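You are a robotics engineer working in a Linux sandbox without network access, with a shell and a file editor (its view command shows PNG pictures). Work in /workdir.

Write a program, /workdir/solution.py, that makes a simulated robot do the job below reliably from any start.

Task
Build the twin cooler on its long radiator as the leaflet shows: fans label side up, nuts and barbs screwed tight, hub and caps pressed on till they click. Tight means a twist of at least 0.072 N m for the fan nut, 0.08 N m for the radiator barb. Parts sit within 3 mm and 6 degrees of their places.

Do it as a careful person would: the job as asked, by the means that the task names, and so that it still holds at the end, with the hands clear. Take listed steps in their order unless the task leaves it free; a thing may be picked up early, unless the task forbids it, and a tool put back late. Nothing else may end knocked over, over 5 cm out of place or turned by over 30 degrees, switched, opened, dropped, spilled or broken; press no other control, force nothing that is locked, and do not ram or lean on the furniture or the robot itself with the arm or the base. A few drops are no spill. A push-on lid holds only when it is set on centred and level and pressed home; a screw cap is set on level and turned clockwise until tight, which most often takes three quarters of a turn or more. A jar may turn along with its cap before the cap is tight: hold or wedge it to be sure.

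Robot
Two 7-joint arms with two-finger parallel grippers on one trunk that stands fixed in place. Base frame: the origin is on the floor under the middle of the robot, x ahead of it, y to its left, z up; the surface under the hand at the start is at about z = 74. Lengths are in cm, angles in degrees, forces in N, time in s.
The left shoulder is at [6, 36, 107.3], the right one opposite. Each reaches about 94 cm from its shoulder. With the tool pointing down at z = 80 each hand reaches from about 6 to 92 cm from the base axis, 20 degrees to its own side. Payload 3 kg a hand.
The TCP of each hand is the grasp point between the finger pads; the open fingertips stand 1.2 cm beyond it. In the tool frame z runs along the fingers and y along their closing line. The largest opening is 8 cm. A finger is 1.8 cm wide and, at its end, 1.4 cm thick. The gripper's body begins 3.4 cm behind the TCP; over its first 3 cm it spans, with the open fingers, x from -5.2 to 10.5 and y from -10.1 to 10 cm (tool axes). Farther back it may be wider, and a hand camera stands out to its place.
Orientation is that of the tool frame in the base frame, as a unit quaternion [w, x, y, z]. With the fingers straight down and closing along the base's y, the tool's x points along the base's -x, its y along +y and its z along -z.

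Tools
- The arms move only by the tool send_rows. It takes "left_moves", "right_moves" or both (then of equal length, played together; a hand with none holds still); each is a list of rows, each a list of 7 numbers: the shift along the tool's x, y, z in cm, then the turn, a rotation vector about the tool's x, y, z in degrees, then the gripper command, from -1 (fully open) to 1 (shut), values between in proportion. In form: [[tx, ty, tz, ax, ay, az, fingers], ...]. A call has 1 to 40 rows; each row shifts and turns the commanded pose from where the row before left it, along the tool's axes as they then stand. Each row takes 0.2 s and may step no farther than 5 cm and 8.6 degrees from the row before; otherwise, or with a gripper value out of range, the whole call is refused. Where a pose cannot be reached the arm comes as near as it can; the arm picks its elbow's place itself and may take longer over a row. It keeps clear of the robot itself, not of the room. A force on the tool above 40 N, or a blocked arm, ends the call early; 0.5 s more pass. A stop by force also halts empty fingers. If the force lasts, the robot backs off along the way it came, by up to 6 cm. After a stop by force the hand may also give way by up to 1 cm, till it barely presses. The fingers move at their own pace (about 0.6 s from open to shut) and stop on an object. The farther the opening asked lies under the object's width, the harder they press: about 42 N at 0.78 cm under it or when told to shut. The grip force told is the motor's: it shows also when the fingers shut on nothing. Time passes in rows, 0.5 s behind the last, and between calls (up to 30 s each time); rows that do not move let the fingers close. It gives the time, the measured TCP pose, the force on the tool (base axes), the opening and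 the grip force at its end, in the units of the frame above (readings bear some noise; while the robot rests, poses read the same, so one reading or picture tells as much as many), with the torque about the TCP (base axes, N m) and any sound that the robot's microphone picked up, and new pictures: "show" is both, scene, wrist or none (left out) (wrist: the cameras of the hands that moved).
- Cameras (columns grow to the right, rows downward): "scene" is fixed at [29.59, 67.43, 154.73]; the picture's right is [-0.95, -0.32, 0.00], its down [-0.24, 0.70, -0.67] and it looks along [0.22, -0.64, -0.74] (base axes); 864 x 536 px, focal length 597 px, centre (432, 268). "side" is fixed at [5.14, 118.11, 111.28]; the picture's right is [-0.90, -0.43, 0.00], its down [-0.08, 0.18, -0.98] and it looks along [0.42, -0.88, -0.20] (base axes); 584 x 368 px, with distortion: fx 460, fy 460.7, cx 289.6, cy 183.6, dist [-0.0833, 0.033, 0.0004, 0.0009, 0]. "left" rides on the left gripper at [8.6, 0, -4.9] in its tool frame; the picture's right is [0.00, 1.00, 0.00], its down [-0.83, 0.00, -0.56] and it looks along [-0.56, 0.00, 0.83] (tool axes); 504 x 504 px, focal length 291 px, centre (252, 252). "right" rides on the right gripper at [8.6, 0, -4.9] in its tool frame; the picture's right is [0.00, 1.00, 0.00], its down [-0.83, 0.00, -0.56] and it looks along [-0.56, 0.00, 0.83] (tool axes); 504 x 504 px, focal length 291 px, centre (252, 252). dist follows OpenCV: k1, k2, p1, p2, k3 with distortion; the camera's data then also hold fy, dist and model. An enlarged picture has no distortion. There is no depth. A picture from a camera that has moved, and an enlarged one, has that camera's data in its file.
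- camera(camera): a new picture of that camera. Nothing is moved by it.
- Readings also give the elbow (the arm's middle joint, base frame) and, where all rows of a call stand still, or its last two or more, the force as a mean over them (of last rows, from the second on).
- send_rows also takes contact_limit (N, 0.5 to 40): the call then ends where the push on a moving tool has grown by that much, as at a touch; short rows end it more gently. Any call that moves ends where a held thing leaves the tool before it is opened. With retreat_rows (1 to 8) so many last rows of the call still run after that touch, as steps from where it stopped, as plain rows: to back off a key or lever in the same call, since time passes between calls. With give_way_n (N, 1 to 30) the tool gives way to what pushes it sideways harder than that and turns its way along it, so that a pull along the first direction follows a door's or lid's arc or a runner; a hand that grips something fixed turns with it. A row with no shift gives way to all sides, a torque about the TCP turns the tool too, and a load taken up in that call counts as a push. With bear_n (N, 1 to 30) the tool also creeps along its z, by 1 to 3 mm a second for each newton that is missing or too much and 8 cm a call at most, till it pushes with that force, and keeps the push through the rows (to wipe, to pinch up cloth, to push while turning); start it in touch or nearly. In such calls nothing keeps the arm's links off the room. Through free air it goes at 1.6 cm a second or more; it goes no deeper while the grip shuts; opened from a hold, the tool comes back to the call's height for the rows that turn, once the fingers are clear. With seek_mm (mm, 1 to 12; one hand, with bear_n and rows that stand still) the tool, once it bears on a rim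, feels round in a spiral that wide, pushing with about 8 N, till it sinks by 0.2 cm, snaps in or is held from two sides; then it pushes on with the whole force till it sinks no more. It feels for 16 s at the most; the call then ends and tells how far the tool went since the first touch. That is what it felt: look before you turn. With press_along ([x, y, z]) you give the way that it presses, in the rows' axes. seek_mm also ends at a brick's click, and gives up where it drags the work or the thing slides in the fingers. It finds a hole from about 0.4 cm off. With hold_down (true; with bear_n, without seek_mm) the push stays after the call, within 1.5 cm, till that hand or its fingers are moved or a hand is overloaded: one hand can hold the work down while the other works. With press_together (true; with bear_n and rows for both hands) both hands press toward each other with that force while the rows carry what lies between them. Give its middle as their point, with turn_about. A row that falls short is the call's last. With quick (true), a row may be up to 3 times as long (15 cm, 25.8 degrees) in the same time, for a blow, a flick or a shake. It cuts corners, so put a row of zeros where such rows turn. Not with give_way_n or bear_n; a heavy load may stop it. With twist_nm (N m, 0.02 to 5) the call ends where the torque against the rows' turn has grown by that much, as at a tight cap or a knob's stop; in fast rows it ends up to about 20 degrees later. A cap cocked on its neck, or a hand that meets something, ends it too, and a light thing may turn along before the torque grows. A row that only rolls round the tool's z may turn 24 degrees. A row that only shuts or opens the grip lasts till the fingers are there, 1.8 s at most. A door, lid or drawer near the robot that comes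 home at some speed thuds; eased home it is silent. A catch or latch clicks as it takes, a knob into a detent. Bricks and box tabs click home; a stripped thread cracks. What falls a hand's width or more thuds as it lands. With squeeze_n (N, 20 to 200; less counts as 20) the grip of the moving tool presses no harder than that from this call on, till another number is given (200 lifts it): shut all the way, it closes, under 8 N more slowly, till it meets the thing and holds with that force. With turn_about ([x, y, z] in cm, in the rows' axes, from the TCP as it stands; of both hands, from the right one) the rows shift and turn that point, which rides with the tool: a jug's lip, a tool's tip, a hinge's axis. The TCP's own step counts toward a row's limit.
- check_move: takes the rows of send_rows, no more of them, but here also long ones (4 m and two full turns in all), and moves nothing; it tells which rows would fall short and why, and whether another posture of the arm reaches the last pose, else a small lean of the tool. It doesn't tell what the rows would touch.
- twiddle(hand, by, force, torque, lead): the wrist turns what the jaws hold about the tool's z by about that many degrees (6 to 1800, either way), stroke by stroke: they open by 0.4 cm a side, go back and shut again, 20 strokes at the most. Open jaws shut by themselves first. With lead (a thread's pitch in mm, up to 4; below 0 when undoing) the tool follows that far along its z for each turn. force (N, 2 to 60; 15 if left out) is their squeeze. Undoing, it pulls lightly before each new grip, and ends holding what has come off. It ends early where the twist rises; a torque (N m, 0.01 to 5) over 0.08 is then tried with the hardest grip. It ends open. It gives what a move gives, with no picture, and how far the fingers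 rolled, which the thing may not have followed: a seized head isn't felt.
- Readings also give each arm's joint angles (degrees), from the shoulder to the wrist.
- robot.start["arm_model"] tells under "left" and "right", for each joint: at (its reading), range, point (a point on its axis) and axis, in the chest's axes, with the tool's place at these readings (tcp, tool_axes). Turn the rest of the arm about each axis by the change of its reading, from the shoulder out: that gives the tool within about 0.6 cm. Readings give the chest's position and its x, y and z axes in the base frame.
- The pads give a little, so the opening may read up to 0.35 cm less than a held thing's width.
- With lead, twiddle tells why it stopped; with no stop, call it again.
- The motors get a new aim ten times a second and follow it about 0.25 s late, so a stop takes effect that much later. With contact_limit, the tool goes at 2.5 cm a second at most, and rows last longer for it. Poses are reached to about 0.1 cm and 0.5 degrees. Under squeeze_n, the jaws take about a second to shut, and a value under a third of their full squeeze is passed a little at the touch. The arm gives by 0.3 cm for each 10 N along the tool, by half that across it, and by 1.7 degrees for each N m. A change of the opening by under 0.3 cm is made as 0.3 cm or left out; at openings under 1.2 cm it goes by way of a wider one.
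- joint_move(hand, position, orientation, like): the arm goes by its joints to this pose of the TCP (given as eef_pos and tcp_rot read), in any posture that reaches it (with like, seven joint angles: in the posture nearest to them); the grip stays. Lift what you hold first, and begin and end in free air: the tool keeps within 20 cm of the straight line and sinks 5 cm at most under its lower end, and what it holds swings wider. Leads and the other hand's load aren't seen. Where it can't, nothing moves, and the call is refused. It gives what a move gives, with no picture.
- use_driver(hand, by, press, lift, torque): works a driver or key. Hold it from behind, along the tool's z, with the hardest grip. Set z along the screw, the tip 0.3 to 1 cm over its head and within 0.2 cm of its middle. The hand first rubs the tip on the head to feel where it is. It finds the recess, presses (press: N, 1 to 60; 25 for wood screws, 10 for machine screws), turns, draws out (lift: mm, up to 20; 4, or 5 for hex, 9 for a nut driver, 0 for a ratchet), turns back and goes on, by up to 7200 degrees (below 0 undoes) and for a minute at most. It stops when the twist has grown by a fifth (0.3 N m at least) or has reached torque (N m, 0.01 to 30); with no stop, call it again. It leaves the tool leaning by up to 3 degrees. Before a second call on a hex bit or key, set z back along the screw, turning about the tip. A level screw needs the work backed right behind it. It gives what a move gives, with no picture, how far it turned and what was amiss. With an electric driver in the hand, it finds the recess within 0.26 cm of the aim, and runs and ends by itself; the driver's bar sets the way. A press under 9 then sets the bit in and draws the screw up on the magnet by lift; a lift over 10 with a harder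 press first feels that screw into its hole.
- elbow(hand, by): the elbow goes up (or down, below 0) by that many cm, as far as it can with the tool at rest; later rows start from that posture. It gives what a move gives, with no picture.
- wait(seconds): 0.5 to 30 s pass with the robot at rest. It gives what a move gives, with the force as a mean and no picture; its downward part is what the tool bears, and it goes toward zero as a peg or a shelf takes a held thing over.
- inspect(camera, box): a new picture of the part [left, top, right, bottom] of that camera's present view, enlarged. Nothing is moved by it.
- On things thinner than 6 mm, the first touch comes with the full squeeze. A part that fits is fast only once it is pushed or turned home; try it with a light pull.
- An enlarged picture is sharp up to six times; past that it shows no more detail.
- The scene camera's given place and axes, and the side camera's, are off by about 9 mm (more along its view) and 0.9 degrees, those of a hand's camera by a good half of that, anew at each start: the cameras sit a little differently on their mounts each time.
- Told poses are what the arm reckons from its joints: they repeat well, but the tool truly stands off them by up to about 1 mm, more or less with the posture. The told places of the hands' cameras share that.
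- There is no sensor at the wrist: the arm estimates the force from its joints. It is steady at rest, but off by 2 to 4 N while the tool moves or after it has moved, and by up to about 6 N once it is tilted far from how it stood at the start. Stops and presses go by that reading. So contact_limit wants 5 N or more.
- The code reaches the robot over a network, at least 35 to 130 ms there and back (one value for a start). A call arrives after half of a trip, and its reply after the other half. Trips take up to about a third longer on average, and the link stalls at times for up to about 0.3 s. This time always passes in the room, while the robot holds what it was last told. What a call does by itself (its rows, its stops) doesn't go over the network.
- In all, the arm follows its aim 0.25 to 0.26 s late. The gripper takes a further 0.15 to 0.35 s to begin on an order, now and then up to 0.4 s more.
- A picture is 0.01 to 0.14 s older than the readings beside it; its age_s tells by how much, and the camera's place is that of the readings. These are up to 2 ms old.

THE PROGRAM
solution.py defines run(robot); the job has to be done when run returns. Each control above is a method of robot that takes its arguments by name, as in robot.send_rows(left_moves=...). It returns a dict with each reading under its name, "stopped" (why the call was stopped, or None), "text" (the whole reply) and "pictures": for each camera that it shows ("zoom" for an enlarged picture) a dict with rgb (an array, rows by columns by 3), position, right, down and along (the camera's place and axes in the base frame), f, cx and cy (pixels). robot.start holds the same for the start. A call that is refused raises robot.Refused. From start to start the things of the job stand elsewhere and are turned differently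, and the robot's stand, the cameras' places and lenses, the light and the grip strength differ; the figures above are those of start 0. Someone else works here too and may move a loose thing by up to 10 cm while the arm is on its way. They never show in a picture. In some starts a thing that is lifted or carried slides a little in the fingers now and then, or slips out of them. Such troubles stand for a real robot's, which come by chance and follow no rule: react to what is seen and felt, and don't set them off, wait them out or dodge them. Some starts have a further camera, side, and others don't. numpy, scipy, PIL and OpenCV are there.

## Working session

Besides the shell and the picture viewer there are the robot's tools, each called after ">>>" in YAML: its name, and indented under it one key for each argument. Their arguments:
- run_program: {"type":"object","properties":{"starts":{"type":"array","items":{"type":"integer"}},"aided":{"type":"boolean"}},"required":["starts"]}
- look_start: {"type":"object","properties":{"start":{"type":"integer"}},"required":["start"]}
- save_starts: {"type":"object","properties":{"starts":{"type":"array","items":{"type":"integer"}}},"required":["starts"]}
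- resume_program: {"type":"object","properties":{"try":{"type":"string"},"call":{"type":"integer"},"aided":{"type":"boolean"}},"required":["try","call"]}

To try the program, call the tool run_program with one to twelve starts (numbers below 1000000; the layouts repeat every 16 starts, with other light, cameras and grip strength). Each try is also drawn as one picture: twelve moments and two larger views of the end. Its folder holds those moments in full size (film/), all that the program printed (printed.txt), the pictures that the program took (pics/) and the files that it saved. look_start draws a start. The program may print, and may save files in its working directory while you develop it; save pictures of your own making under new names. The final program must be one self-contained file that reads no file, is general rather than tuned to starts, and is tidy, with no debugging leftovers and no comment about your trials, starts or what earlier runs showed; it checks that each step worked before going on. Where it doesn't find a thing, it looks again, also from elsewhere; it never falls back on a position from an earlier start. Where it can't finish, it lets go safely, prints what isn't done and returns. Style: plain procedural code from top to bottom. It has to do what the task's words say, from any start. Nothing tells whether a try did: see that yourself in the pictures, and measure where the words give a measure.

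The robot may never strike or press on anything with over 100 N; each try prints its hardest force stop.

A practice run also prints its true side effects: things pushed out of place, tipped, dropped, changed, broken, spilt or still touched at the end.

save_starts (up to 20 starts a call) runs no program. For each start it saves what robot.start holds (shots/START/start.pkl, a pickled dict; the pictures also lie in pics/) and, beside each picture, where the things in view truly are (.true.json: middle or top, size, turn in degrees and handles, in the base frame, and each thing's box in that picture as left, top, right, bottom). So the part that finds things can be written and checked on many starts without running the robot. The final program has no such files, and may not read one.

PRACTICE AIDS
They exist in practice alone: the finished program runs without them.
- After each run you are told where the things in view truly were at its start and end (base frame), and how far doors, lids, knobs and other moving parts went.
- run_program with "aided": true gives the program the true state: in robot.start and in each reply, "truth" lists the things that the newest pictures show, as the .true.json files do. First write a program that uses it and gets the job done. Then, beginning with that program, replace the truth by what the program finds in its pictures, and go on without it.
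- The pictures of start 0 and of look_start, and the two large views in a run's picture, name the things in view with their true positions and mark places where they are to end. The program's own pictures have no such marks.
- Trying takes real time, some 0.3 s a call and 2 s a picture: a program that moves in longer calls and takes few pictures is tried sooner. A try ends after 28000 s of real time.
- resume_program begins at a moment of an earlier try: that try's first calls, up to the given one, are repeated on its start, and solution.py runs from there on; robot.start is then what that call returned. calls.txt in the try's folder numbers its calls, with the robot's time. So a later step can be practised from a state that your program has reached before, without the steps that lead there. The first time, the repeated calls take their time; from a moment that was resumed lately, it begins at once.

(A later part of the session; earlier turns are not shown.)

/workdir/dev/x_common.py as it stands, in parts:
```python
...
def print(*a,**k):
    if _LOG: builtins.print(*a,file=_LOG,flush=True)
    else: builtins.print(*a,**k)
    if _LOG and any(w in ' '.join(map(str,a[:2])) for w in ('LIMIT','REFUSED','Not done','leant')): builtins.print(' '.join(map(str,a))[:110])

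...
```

>>> run_program:
  starts: [224,225,227,229,231,234,236,238,239,242]

```text
start 224: the program ran to its end; ended at 2614 s after 1415 calls; force stops 0; side effects: none; picture: runs/041_start224/film.png
truly, at the start (base frame, cm): long radiator middle [65.5, -8.8, 77.7], turned 85.0 degrees; fan shroud middle [44.3, 0.3, 74.5], turned -93.0 degrees; radiator fan middle [60.9, 17.4, 75.2], turned -116.0 degrees; finger guard middle [42.8, 14.4, 74.7], turned -90.0 degrees; fan shroud middle [44.7, -13.7, 74.5], turned -91.0 degrees; radiator fan middle [60.3, -33.3, 75.2], turned -90.0 degrees; finger guard middle [45.0, -31.9, 74.7], turned -85.0 degrees; radiator barb middle [76.8, -45.9, 75.0], turned -64.0 degrees; radiator barb middle [40.3, -49.4, 75.0], turned 165.0 degrees; fan hub middle [76.3, 35.1, 74.8], turned 88.0 degrees; fan nut middle [37.5, 24.7, 74.8], turned -51.0 degrees; fan nut middle [36.0, 34.3, 74.8], turned -175.0 degrees; fan nut middle [53.4, 33.7, 74.8], turned 62.0 degrees; fan nut middle [35.0, 2.3, 74.8], turned 173.0 degrees; stud cap middle [41.5, -41.0, 74.6], turned 123.0 degrees; stud cap middle [47.0, -50.3, 74.6], turned -30.0 degrees
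truly, at the end (base frame, cm): long radiator middle [65.5, -8.7, 77.7], turned 85.0 degrees; fan shroud middle [64.9, -15.3, 77.5], turned -95.0 degrees; radiator fan middle [65.9, -3.3, 79.2], turned 85.0 degrees; finger guard middle [64.9, -15.3, 81.2], turned 85.0 degrees; fan shroud middle [66.0, -3.3, 77.5], turned -95.0 degrees; radiator fan middle [64.9, -15.3, 79.2], turned -95.0 degrees; finger guard middle [66.0, -3.4, 81.2], turned 175.0 degrees; radiator barb middle [69.3, 4.8, 78.7], turned -6.0 degrees; radiator barb middle [64.1, 5.3, 78.7], turned -101.0 degrees; fan hub middle [64.1, -22.8, 78.0], turned -95.0 degrees; fan nut middle [71.7, 1.4, 81.5], turned 147.0 degrees; fan nut middle [61.2, 2.4, 81.5], turned 81.0 degrees; fan nut middle [59.1, -20.0, 81.5], turned -95.0 degrees; fan nut middle [69.6, -21.0, 81.5], turned 91.0 degrees; stud cap middle [60.1, -9.6, 81.5], turned -74.0 degrees; stud cap middle [70.7, -9.0, 81.5], turned -2.0 degrees
Setback: the cap slipped out

start 225: the program ran to its end; ended at 2637 s after 1446 calls; force stops 0; side effects: none; picture: runs/041_start225/film.png
truly, at the start (base frame, cm): long radiator middle [65.4, -13.6, 77.7], turned -91.0 degrees; fan shroud middle [45.1, -7.0, 74.5], turned 93.0 degrees; radiator fan middle [66.2, 12.1, 75.2], turned -90.0 degrees; finger guard middle [50.0, 9.3, 74.7], turned -91.0 degrees; fan shroud middle [50.7, -21.5, 74.5], turned -83.0 degrees; radiator fan middle [64.9, -38.7, 75.2], turned -94.0 degrees; finger guard middle [49.8, -36.8, 74.7], turned -95.0 degrees; radiator barb middle [63.2, -58.0, 75.0], turned -82.0 degrees; radiator barb middle [54.0, -58.2, 75.0], turned -35.0 degrees; fan hub middle [88.1, 19.2, 74.8], turned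 16.0 degrees; fan nut middle [65.0, 29.5, 74.8], turned -113.0 degrees; fan nut middle [41.3, 18.9, 74.8], turned -179.0 degrees; fan nut middle [47.7, 28.4, 74.8], turned -170.0 degrees; fan nut middle [75.3, 14.2, 74.8], turned 104.0 degrees; stud cap middle [39.9, -30.6, 74.6], turned 180.0 degrees; stud cap middle [54.8, -53.2, 74.6], turned 169.0 degrees
truly, at the end (base frame, cm): long radiator middle [65.8, -13.9, 77.7], turned -90.0 degrees; fan shroud middle [65.8, -7.3, 77.5], turned 0.0 degrees; radiator fan middle [65.8, -7.3, 79.2], turned 0.0 degrees; finger guard middle [65.9, -7.3, 81.2], turned -90.0 degrees; fan shroud middle [65.8, -19.3, 77.5], turned 90.0 degrees; radiator fan middle [65.7, -19.3, 79.2], turned -90.0 degrees; finger guard middle [65.8, -19.3, 81.2], turned -90.0 degrees; radiator barb middle [68.3, -27.7, 78.7], turned -21.0 degrees; radiator barb middle [63.1, -27.7, 78.7], turned 15.0 degrees; fan hub middle [65.8, 0.2, 78.0], turned 90.0 degrees; fan nut middle [71.0, -2.0, 81.5], turned 35.0 degrees; fan nut middle [60.5, -24.5, 81.5], turned -88.0 degrees; fan nut middle [71.0, -24.5, 81.5], turned 107.0 degrees; fan nut middle [60.5, -2.0, 81.5], turned 18.0 degrees; stud cap middle [71.0, -12.5, 81.5], turned -80.0 degrees; stud cap middle [71.0, -14.0, 81.5], turned 38.0 degrees
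Setback: the barb is not where it was
Setback: the guard slipped out

start 227: the program ran to its end; ended at 2533 s after 1305 calls; force stops 0; side effects: none; picture: runs/041_start227/film.png
truly, at the start (base frame, cm): long radiator middle [54.4, -2.8, 77.7], turned -97.0 degrees; fan shroud middle [37.5, 3.2, 74.5], turned -93.0 degrees; radiator fan middle [55.2, 22.0, 75.2], turned -95.0 degrees; finger guard middle [36.5, 21.4, 74.7], turned -63.0 degrees; fan shroud middle [36.9, -11.1, 74.5], turned -87.0 degrees; radiator fan middle [56.4, -26.8, 75.2], turned -179.0 degrees; finger guard middle [37.1, -28.0, 74.7], turned 32.0 degrees; radiator barb middle [55.7, -47.4, 75.0], turned 6.0 degrees; radiator barb middle [68.3, -43.4, 75.0], turned 85.0 degrees; fan hub middle [47.9, 39.0, 74.8], turned 99.0 degrees; fan nut middle [70.6, 18.5, 74.8], turned -6.0 degrees; fan nut middle [70.1, 25.6, 74.8], turned -179.0 degrees; fan nut middle [59.0, 32.9, 75.2], turned -83.0 degrees; fan nut middle [55.2, 39.4, 74.8], turned -138.0 degrees; stud cap middle [39.6, -39.4, 75.0], turned 12.0 degrees; stud cap middle [39.6, -46.7, 74.6], turned 33.0 degrees
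truly, at the end (base frame, cm): long radiator middle [54.1, -2.7, 77.7], turned -97.0 degrees; fan shroud middle [54.9, 3.9, 77.5], turned -97.0 degrees; radiator fan middle [54.9, 3.9, 79.2], turned 173.0 degrees; finger guard middle [54.9, 3.9, 81.2], turned -7.0 degrees; fan shroud middle [53.4, -8.1, 77.5], turned 173.0 degrees; radiator fan middle [53.4, -8.1, 79.2], turned 173.0 degrees; finger guard middle [53.4, -8.0, 81.2], turned -7.0 degrees; radiator barb middle [54.9, -16.7, 78.7], turned -120.0 degrees; radiator barb middle [49.8, -16.1, 78.7], turned -2.0 degrees; fan hub middle [55.8, 11.3, 78.0], turned 83.0 degrees; fan nut middle [50.3, 9.7, 81.5], turned -44.0 degrees; fan nut middle [60.7, 8.4, 81.5], turned 119.0 degrees; fan nut middle [47.5, -12.6, 81.5], turned -158.0 degrees; fan nut middle [57.9, -13.9, 81.5], turned -66.0 degrees; stud cap middle [49.0, -0.7, 81.5], turned -41.0 degrees; stud cap middle [59.2, -3.5, 81.5], turned -72.0 degrees

start 229: the program ran to its end; ended at 2607 s after 1444 calls; force stops 1, the hardest at 40 N; side effects: none; picture: runs/041_start229/film.png
truly, at the start (base frame, cm): long radiator middle [57.6, -14.2, 77.7], turned -92.0 degrees; fan shroud middle [40.6, -4.9, 74.5], turned -83.0 degrees; radiator fan middle [53.2, 12.4, 75.2], turned -84.0 degrees; finger guard middle [36.8, 13.8, 74.7], turned 10.0 degrees; fan shroud middle [39.8, -24.6, 74.5], turned 86.0 degrees; radiator fan middle [60.3, -39.5, 75.2], turned -49.0 degrees; finger guard middle [38.3, -39.3, 74.7], turned -82.0 degrees; radiator barb middle [81.1, -45.0, 75.0], turned -80.0 degrees; radiator barb middle [69.3, -57.8, 75.0], turned -71.0 degrees; fan hub middle [76.8, 13.7, 74.8], turned -133.0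 degrees; fan nut middle [30.7, -6.9, 74.8], turned -7.0 degrees; fan nut middle [63.6, 11.2, 74.8], turned -140.0 degrees; fan nut middle [75.6, 6.4, 74.8], turned 146.0 degrees; fan nut middle [39.7, 30.1, 74.8], turned 9.0 degrees; stud cap middle [68.7, -50.5, 74.6], turned 64.0 degrees; stud cap middle [50.1, -58.8, 74.6], turned 81.0 degrees
truly, at the end (base frame, cm): long radiator middle [57.7, -14.4, 77.7], turned -91.0 degrees; fan shroud middle [57.8, -7.8, 77.5], turned 179.0 degrees; radiator fan middle [57.8, -7.8, 79.2], turned 179.0 degrees; finger guard middle [57.9, -7.8, 81.2], turned -91.0 degrees; fan shroud middle [57.6, -19.9, 77.5], turned 179.0 degrees; radiator fan middle [57.6, -19.9, 79.2], turned -91.0 degrees; finger guard middle [57.6, -19.9, 81.2], turned -91.0 degrees; radiator barb middle [60.0, -28.3, 78.7], turned -111.0 degrees; radiator barb middle [54.8, -28.2, 78.7], turned 75.0 degrees; fan hub middle [57.9, -0.3, 78.0], turned -91.0 degrees; fan nut middle [63.1, -2.7, 81.5], turned -65.0 degrees; fan nut middle [52.6, -2.5, 81.5], turned 44.0 degrees; fan nut middle [52.2, -25.0, 81.5], turned -89.0 degrees; fan nut middle [62.7, -25.2, 81.5], turned -135.0 degrees; stud cap middle [52.4, -14.5, 81.5], turned 77.0 degrees; stud cap middle [63.0, -13.2, 81.5], turned -78.0 degrees
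Setback: the cap slipped out

start 231: the program ran to its end; ended at 2611 s after 1482 calls; force stops 0; side effects: none; picture: runs/041_start231/film.png
truly, at the start (base frame, cm): long radiator middle [65.6, -20.6, 77.7], turned -90.0 degrees; fan shroud middle [48.3, -11.3, 74.5], turned -92.0 degrees; radiator fan middle [69.7, 3.3, 75.2], turned 171.0 degrees; finger guard middle [47.2, 4.0, 74.7], turned -6.0 degrees; fan shroud middle [47.6, -25.5, 74.5], turned -90.0 degrees; radiator fan middle [88.7, -56.0, 75.2], turned 109.0 degrees; finger guard middle [50.4, -45.1, 74.7], turned -113.0 degrees; radiator barb middle [48.7, -63.7, 75.0], turned -127.0 degrees; radiator barb middle [43.6, -58.9, 75.0], turned 159.0 degrees; fan hub middle [89.2, 15.7, 74.8], turned -172.0 degrees; fan nut middle [57.6, 18.8, 75.2], turned 82.0 degrees; fan nut middle [77.1, 24.2, 74.8], turned 152.0 degrees; fan nut middle [77.4, 13.0, 74.8], turned -121.0 degrees; fan nut middle [50.8, 23.4, 74.8], turned -134.0 degrees; stud cap middle [53.9, -60.1, 74.6], turned -15.0 degrees; stud cap middle [77.2, -31.1, 74.6], turned -159.0 degrees
truly, at the end (base frame, cm): long radiator middle [65.3, -20.7, 77.7], turned -90.0 degrees; fan shroud middle [65.4, -14.2, 77.5], turned 0.0 degrees; radiator fan middle [65.4, -14.1, 79.2], turned 179.0 degrees; finger guard middle [65.4, -14.1, 81.2], turned -1.0 degrees; fan shroud middle [65.3, -26.2, 77.5], turned -90.0 degrees; radiator fan middle [65.3, -26.2, 79.2], turned -90.0 degrees; finger guard middle [65.3, -26.1, 81.2], turned -90.0 degrees; radiator barb middle [67.8, -34.6, 78.7], turned -24.0 degrees; radiator barb middle [62.6, -34.5, 78.7], turned -125.0 degrees; fan hub middle [65.4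, -6.6, 78.0], turned -90.0 degrees; fan nut middle [60.2, -8.9, 81.5], turned -69.0 degrees; fan nut middle [60.0, -31.4, 81.5], turned 130.0 degrees; fan nut middle [70.5, -31.4, 81.5], turned -42.0 degrees; fan nut middle [70.7, -8.9, 81.5], turned -66.0 degrees; stud cap middle [70.6, -20.9, 81.5], turned 155.0 degrees; stud cap middle [60.1, -20.9, 81.5], turned -16.0 degrees

start 234: the program ran to its end; ended at 3100 s after 1665 calls; force stops 0; side effects: none; picture: runs/041_start234/film.png
truly, at the start (base frame, cm): long radiator middle [57.3, -3.3, 77.7], turned -95.0 degrees; fan shroud middle [38.5, 2.8, 74.5], turned -86.0 degrees; radiator fan middle [59.4, 22.0, 75.2], turned 32.0 degrees; finger guard middle [37.6, 19.8, 74.7], turned 165.0 degrees; fan shroud middle [37.4, -12.6, 74.5], turned -81.0 degrees; radiator fan middle [59.2, -28.7, 75.2], turned -113.0 degrees; finger guard middle [37.8, -27.6, 74.7], turned -89.0 degrees; radiator barb middle [70.8, -31.1, 75.0], turned -173.0 degrees; radiator barb middle [73.0, -41.2, 75.0], turned 92.0 degrees; fan hub middle [43.4, 38.7, 74.8], turned 87.0 degrees; fan nut middle [32.1, 35.9, 74.8], turned -96.0 degrees; fan nut middle [47.8, 25.4, 74.8], turned 45.0 degrees; fan nut middle [35.3, 31.0, 74.8], turned -85.0 degrees; fan nut middle [61.9, 33.5, 75.2], turned 41.0 degrees; stud cap middle [41.6, -47.6, 74.6], turned -137.0 degrees; stud cap middle [53.9, -45.0, 74.6], turned 113.0 degrees
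truly, at the end (base frame, cm): long radiator middle [57.3, -3.4, 77.7], turned -97.0 degrees; fan shroud middle [58.0, 3.2, 77.5], turned -97.0 degrees; radiator fan middle [58.0, 3.2, 79.2], turned -97.0 degrees; finger guard middle [58.0, 3.2, 81.2], turned 83.0 degrees; fan shroud middle [56.7, -8.7, 77.5], turned 173.0 degrees; radiator fan middle [56.6, -8.8, 79.2], turned 173.0 degrees; finger guard middle [56.6, -8.8, 81.2], turned -7.0 degrees; radiator barb middle [53.1, -16.8, 78.7], turned -44.0 degrees; radiator barb middle [58.2, -17.4, 78.7], turned -116.0 degrees; fan hub middle [58.9, 10.6, 78.0], turned 83.0 degrees; fan nut middle [61.2, -14.6, 81.5], turned -170.0 degrees; fan nut middle [63.8, 7.8, 81.5], turned -53.0 degrees; fan nut middle [50.8, -13.4, 81.5], turned 169.0 degrees; fan nut middle [53.4, 9.0, 81.5], turned -121.0 degrees; stud cap middle [52.0, -2.9, 81.5], turned 3.0 degrees; stud cap middle [52.2, -1.4, 81.5], turned -100.0 degrees
Setback: the guard slipped out
Setback: the nut slipped out
Setback: the cap is not where it was
Setback: the cap was not gripped
Setback: the cap is not where it was

start 236: the program ran to its end; ended at 2451 s after 1276 calls; force stops 1, the hardest at 40 N; side effects: none; picture: runs/041_start236/film.png
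truly, at the start (base frame, cm): long radiator middle [61.1, -23.3, 77.7], turned -88.0 degrees; fan shroud middle [42.8, -13.1, 74.5], turned -88.0 degrees; radiator fan middle [61.7, 1.3, 75.2], turned -90.0 degrees; finger guard middle [45.1, 2.1, 74.7], turned -75.0 degrees; fan shroud middle [42.8, -30.6, 74.5], turned -158.0 degrees; radiator fan middle [60.5, -48.5, 75.2], turned -94.0 degrees; finger guard middle [44.2, -47.6, 74.7], turned -90.0 degrees; radiator barb middle [66.6, -63.2, 75.0], turned 3.0 degrees; radiator barb middle [52.0, -66.9, 75.0], turned 106.0 degrees; fan hub middle [64.1, 19.1, 74.8], turned 148.0 degrees; fan nut middle [36.6, 17.9, 74.8], turned 60.0 degrees; fan nut middle [34.4, 2.5, 74.8], turned -6.0 degrees; fan nut middle [42.4, 18.4, 74.8], turned 176.0 degrees; fan nut middle [36.8, 13.2, 74.8], turned -170.0 degrees; stud cap middle [35.2, -45.0, 74.6], turned -174.0 degrees; stud cap middle [78.2, -61.6, 74.6], turned 160.0 degrees
truly, at the end (base frame, cm): long radiator middle [61.0, -23.7, 77.7], turned -89.0 degrees; fan shroud middle [60.9, -17.1, 77.5], turned 1.0 degrees; radiator fan middle [60.8, -17.1, 79.2], turned 1.0 degrees; finger guard middle [60.9, -17.1, 81.2], turned -89.0 degrees; fan shroud middle [61.1, -29.1, 77.5], turned 91.0 degrees; radiator fan middle [61.0, -29.1, 79.2], turned 91.0 degrees; finger guard middle [61.1, -29.1, 81.2], turned -89.0 degrees; radiator barb middle [63.8, -37.5, 78.7], turned -116.0 degrees; radiator barb middle [58.6, -37.5, 78.7], turned -1.0 degrees; fan hub middle [60.7, -9.6, 78.0], turned -89.0 degrees; fan nut middle [66.4, -34.3, 81.5], turned -171.0 degrees; fan nut middle [55.5, -11.9, 81.5], turned 149.0 degrees; fan nut middle [55.9, -34.4, 81.5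], turned -45.0 degrees; fan nut middle [66.0, -11.8, 81.5], turned -22.0 degrees; stud cap middle [55.7, -23.9, 81.5], turned -156.0 degrees; stud cap middle [66.2, -23.8, 81.5], turned -155.0 degrees

start 238: the program ran to its end; ended at 2631 s after 1345 calls; force stops 0; side effects: none; picture: runs/041_start238/film.png
truly, at the start (base frame, cm): long radiator middle [63.2, -12.1, 77.7], turned -100.0 degrees; fan shroud middle [45.0, -4.1, 74.5], turned -96.0 degrees; radiator fan middle [64.3, 13.3, 75.2], turned -89.0 degrees; finger guard middle [46.2, 10.7, 74.7], turned -88.0 degrees; fan shroud middle [42.0, -20.0, 74.5], turned -88.0 degrees; radiator fan middle [60.2, -39.3, 75.2], turned -98.0 degrees; finger guard middle [43.8, -37.2, 74.7], turned -83.0 degrees; radiator barb middle [60.6, -56.7, 75.0], turned 165.0 degrees; radiator barb middle [41.8, -56.1, 75.0], turned -18.0 degrees; fan hub middle [80.6, 18.8, 74.8], turned -173.0 degrees; fan nut middle [53.5, 24.5, 75.2], turned 44.0 degrees; fan nut middle [73.4, 24.9, 74.8], turned -18.0 degrees; fan nut middle [73.6, 15.3, 74.8], turned -107.0 degrees; fan nut middle [36.9, 10.7, 74.8], turned 68.0 degrees; stud cap middle [73.8, -47.6, 74.6], turned 137.0 degrees; stud cap middle [51.5, -53.5, 74.6], turned 0.0 degrees
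truly, at the end (base frame, cm): long radiator middle [63.1, -12.2, 77.7], turned -101.0 degrees; fan shroud middle [64.4, -5.7, 77.5], turned 169.0 degrees; radiator fan middle [64.3, -5.7, 79.2], turned -101.0 degrees; finger guard middle [63.9, -5.1, 81.3], turned -5.0 degrees; fan shroud middle [62.1, -17.5, 77.5], turned -11.0 degrees; radiator fan middle [62.1, -17.6, 79.2], turned -11.0 degrees; finger guard middle [62.1, -17.5, 81.2], turned -11.0 degrees; radiator barb middle [58.0, -25.3, 78.7], turned -82.0 degrees; radiator barb middle [63.1, -26.3, 78.7], turned -96.0 degrees; fan hub middle [65.7, 1.6, 78.0], turned -101.0 degrees; fan nut middle [70.5, -1.6, 81.3], turned 156.0 degrees; fan nut middle [66.3, -23.7, 81.5], turned 143.0 degrees; fan nut middle [60.2, 0.4, 81.5], turned 63.0 degrees; fan nut middle [55.9, -21.7, 81.5], turned -162.0 degrees; stud cap middle [68.5, -11.9, 81.5], turned 56.0 degrees; stud cap middle [68.2, -13.4, 81.5], turned 22.0 degrees
Setback: there is no free way for the right hand

start 239: the program ran to its end; ended at 2715 s after 1371 calls; force stops 2, the hardest at 40 N; side effects: none; picture: runs/041_start239/film.png
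truly, at the start (base frame, cm): long radiator middle [54.2, -4.4, 77.7], turned -85.0 degrees; fan shroud middle [33.5, 4.5, 74.5], turned -93.0 degrees; radiator fan middle [49.5, 22.7, 75.2], turned 153.0 degrees; finger guard middle [32.0, 20.4, 74.7], turned -60.0 degrees; fan shroud middle [36.1, -11.2, 74.5], turned 176.0 degrees; radiator fan middle [61.7, -30.7, 75.2], turned -21.0 degrees; finger guard middle [37.1, -26.6, 74.7], turned -98.0 degrees; radiator barb middle [26.7, -38.6, 75.0], turned 142.0 degrees; radiator barb middle [72.9, -40.0, 75.0], turned 21.0 degrees; fan hub middle [64.8, 30.1, 74.8], turned -88.0 degrees; fan nut middle [34.5, 36.9, 74.8], turned -154.0 degrees; fan nut middle [62.1, 17.4, 74.8], turned 45.0 degrees; fan nut middle [60.8, 21.7, 74.8], turned -30.0 degrees; fan nut middle [28.4, 36.7, 74.8], turned -105.0 degrees; stud cap middle [38.8, -36.7, 74.6], turned 114.0 degrees; stud cap middle [34.4, -45.7, 74.6], turned 57.0 degrees
truly, at the end (base frame, cm): long radiator middle [54.1, -4.3, 77.7], turned -86.0 degrees; fan shroud middle [54.4, -9.7, 77.5], turned -176.0 degrees; radiator fan middle [54.4, -9.7, 79.2], turned -176.0 degrees; finger guard middle [54.4, -9.7, 81.2], turned 94.0 degrees; fan shroud middle [53.6, 2.3, 77.5], turned 4.0 degrees; radiator fan middle [53.6, 2.3, 79.2], turned 94.0 degrees; finger guard middle [53.6, 2.3, 81.2], turned -86.0 degrees; radiator barb middle [52.4, -18.3, 78.7], turned 152.0 degrees; radiator barb middle [57.6, -17.9, 78.7], turned -108.0 degrees; fan hub middle [53.2, 9.7, 78.0], turned -86.0 degrees; fan nut middle [49.5, -15.3, 81.5], turned -95.0 degrees; fan nut middle [48.1, 7.2, 81.5], turned -115.0 degrees; fan nut middle [58.5, 7.8, 81.5], turned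 -122.0 degrees; fan nut middle [60.0, -14.6, 81.5], turned -141.0 degrees; stud cap middle [59.2, -2.6, 81.5], turned -49.0 degrees; stud cap middle [48.8, -4.8, 81.5], turned 68.0 degrees

start 242: the program ran to its end; ended at 2796 s after 1511 calls; force stops 0; side effects: none; picture: runs/041_start242/film.png
truly, at the start (base frame, cm): long radiator middle [49.5, -3.5, 77.7], turned -90.0 degrees; fan shroud middle [33.5, 2.7, 74.5], turned -119.0 degrees; radiator fan middle [52.1, 20.9, 75.2], turned 25.0 degrees; finger guard middle [34.7, 22.2, 74.7], turned -92.0 degrees; fan shroud middle [34.2, -23.7, 74.5], turned -90.0 degrees; radiator fan middle [67.7, -41.2, 75.2], turned 175.0 degrees; finger guard middle [49.0, -26.7, 74.7], turned -180.0 degrees; radiator barb middle [39.8, -34.8, 75.0], turned 170.0 degrees; radiator barb middle [53.9, -49.4, 75.0], turned -168.0 degrees; fan hub middle [50.1, 32.8, 75.2], turned -30.0 degrees; fan nut middle [43.6, 33.9, 75.2], turned 150.0 degrees; fan nut middle [28.9, 35.5, 74.8], turned 46.0 degrees; fan nut middle [63.0, 28.7, 74.8], turned 133.0 degrees; fan nut middle [68.3, 21.3, 74.8], turned -163.0 degrees; stud cap middle [34.7, -35.4, 74.6], turned 68.0 degrees; stud cap middle [60.0, -29.6, 74.6], turned -177.0 degrees
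truly, at the end (base frame, cm): long radiator middle [49.2, -3.8, 77.7], turned -89.0 degrees; fan shroud middle [49.1, 2.9, 77.5], turned -179.0 degrees; radiator fan middle [49.1, 2.8, 79.2], turned 91.0 degrees; finger guard middle [49.3, -9.2, 81.2], turned 91.0 degrees; fan shroud middle [49.3, -9.2, 77.5], turned -89.0 degrees; radiator fan middle [49.2, -9.2, 79.2], turned -179.0 degrees; finger guard middle [49.0, 2.8, 81.2], turned -179.0 degrees; radiator barb middle [46.8, -17.6, 78.7], turned 125.0 degrees; radiator barb middle [52.0, -17.6, 78.7], turned 55.0 degrees; fan hub middle [49.0, 10.3, 78.0], turned 91.0 degrees; fan nut middle [44.1, -14.5, 81.5], turned -50.0 degrees; fan nut middle [54.6, -14.4, 81.5], turned 177.0 degrees; fan nut middle [54.3, 8.1, 81.5], turned 63.0 degrees; fan nut middle [43.8, 8.0, 81.5], turned -127.0 degrees; stud cap middle [43.9, -2.5, 81.5], turned -39.0 degrees; stud cap middle [54.4, -2.4, 81.5], turned -131.0 degrees
Setback: the barb slipped out
Setback: the barb is not where it was
Setback: the barb is not where it was
```

```bash
cd /workdir; cmp solution.py solution_final_041.py && echo same; ls -d runs/041*; ls runs/041_start238 runs/041_start238/film; cat runs/041_start238/printed.txt | tail -30
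```

```text
same
runs/041_start224
runs/041_start225
runs/041_start227
runs/041_start229
runs/041_start231
runs/041_start234
runs/041_start236
runs/041_start238
runs/041_start239
runs/041_start242
runs/041_start238:
calls.txt
film
film.png
pics
printed.txt
solution.py

runs/041_start238/film:
00_0s.png
01_78s.png
02_132s.png
03_242s.png
04_383s.png
05_604s.png
06_872s.png
07_1074s.png
08_1333s.png
09_1739s.png
10_2150s.png
11_2631s.png
Setback: there is no free way for the right hand
```

View /workdir/runs/041_start238/film.png

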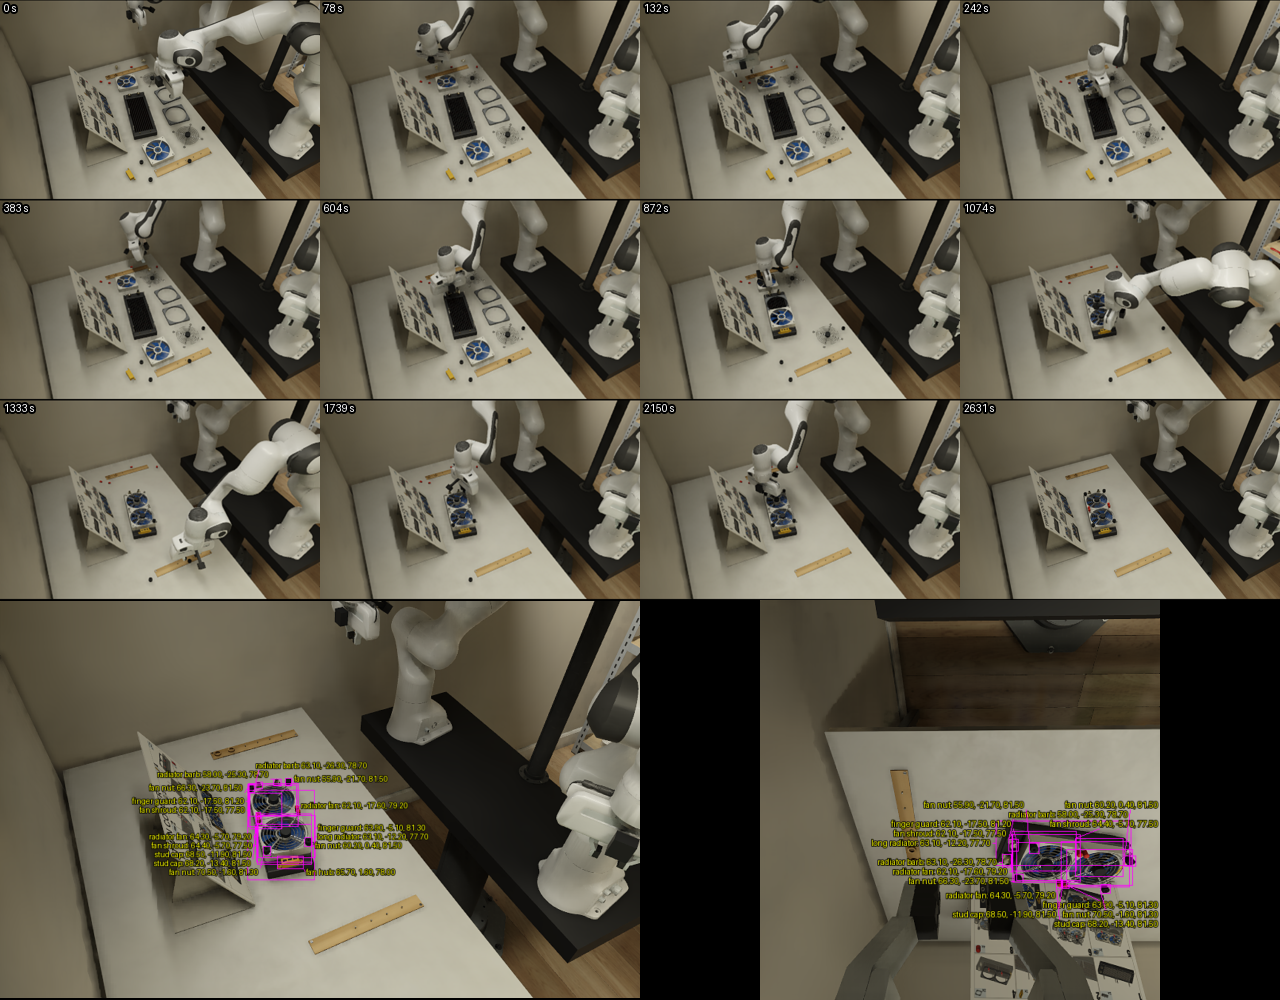

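View /workdir/runs/041_start234/film.png

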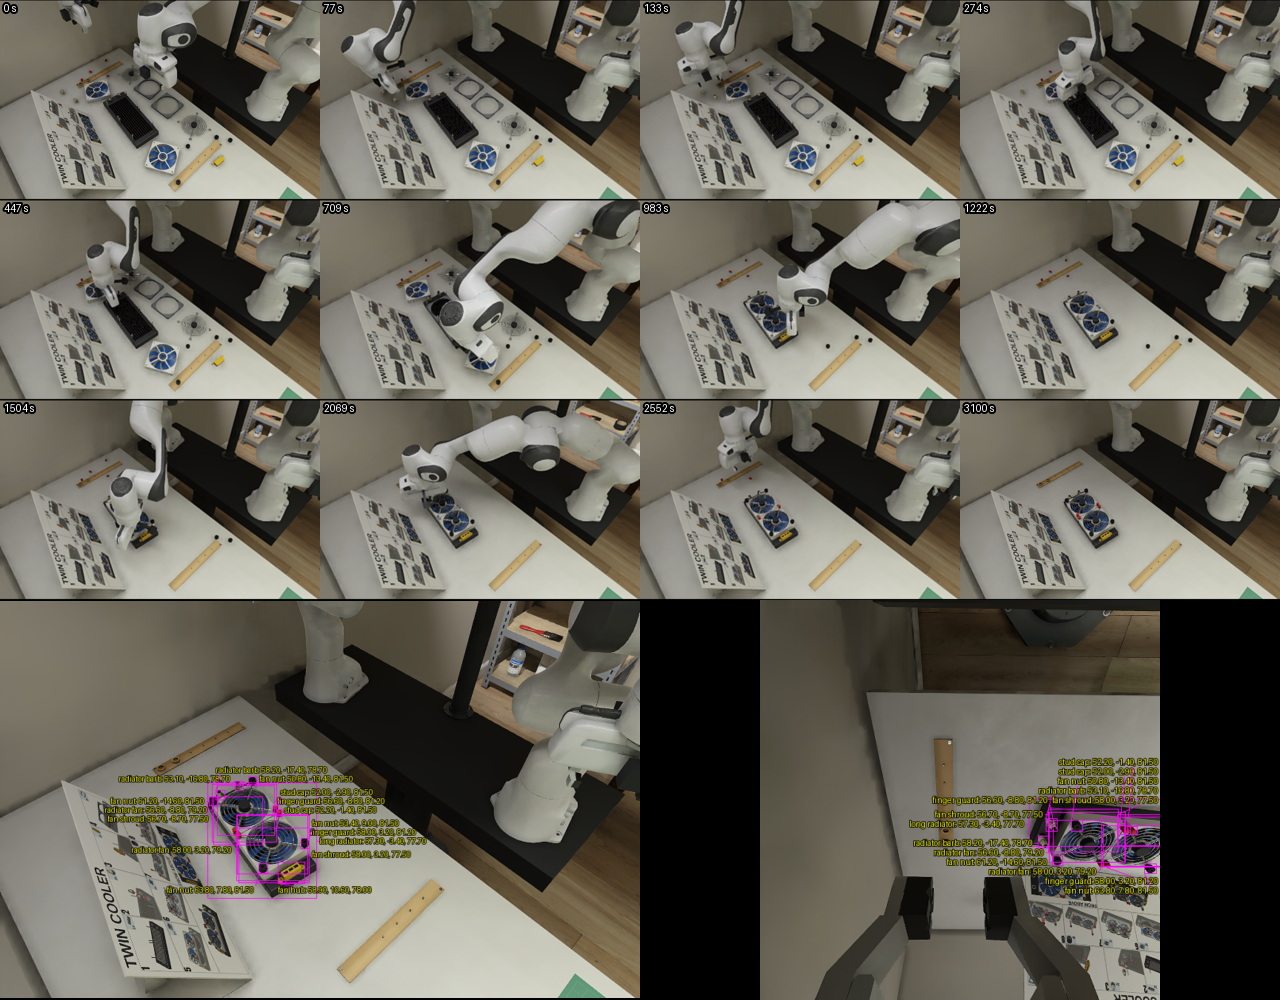

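```bash
cd /workdir; cat > /tmp/mont.py <<'E'
import glob,cv2,numpy as np
tiles=[]
for d in sorted(glob.glob('runs/041_start*')):
    f=sorted(glob.glob(d+'/film/*.png'))[-1]
    im=cv2.imread(f); h=cv2.cvtColor(im,cv2.COLOR_BGR2HSV)
    m=((h[...,0]>98)&(h[...,0]<118)&(h[...,1]>110)&(h[...,2]>40)).astype(np.float32)
    b=cv2.GaussianBlur(m,(0,0),22); y,x=np.unravel_index(b.argmax(),b.shape)
    c=cv2.getRectSubPix(im,(170,170),(float(x),float(y)))
    c=cv2.resize(c,(400,400),interpolation=cv2.INTER_CUBIC)
    cv2.putText(c,d[-3:],(5,22),0,0.8,(0,255,255),2); tiles.append(c); print(f,im.shape,x,y)
while len(tiles)%4: tiles.append(np.zeros_like(tiles[0]))
cv2.imwrite('end_montage_041.png',np.vstack([np.hstack(tiles[i:i+4]) for i in range(0,len(tiles),4)]))
E
python3 /tmp/mont.py; ls runs/041_start238/pics | tail -5; ls runs/041_start238/pics | wc -l
```

```text
runs/041_start224/film/11_2614s.png (400, 640, 3) 299 155
runs/041_start225/film/11_2637s.png (400, 640, 3) 319 156
runs/041_start227/film/11_2533s.png (400, 640, 3) 325 211
runs/041_start229/film/11_2607s.png (400, 640, 3) 326 226
runs/041_start231/film/11_2611s.png (400, 640, 3) 310 189
runs/041_start234/film/11_3100s.png (400, 640, 3) 269 237
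runs/041_start236/film/11_2451s.png (400, 640, 3) 244 193
runs/041_start238/film/11_2631s.png (400, 640, 3) 283 225
runs/041_start239/film/11_2715s.png (400, 640, 3) 322 211
runs/041_start242/film/11_2796s.png (400, 640, 3) 334 204
963_zoom.png
964_zoom.json
964_zoom.png
965_zoom.json
965_zoom.png
976
```

View /workdir/end_montage_041.png

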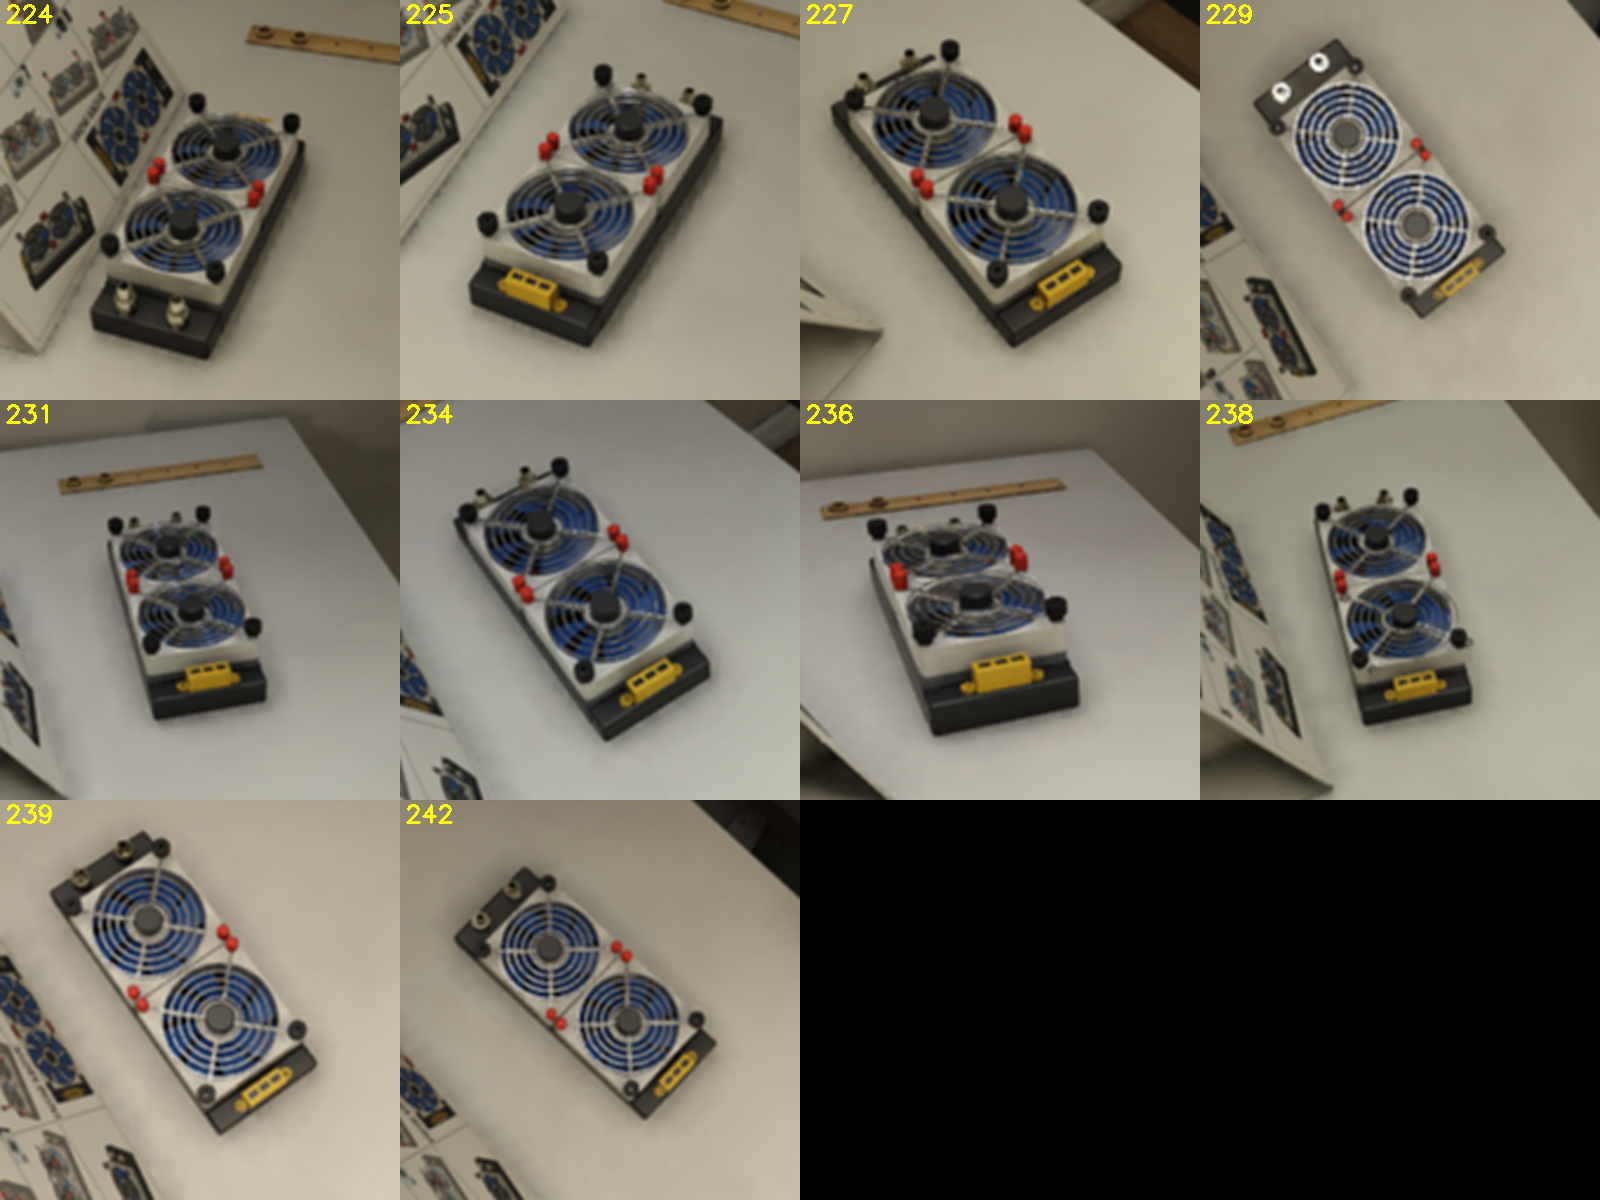

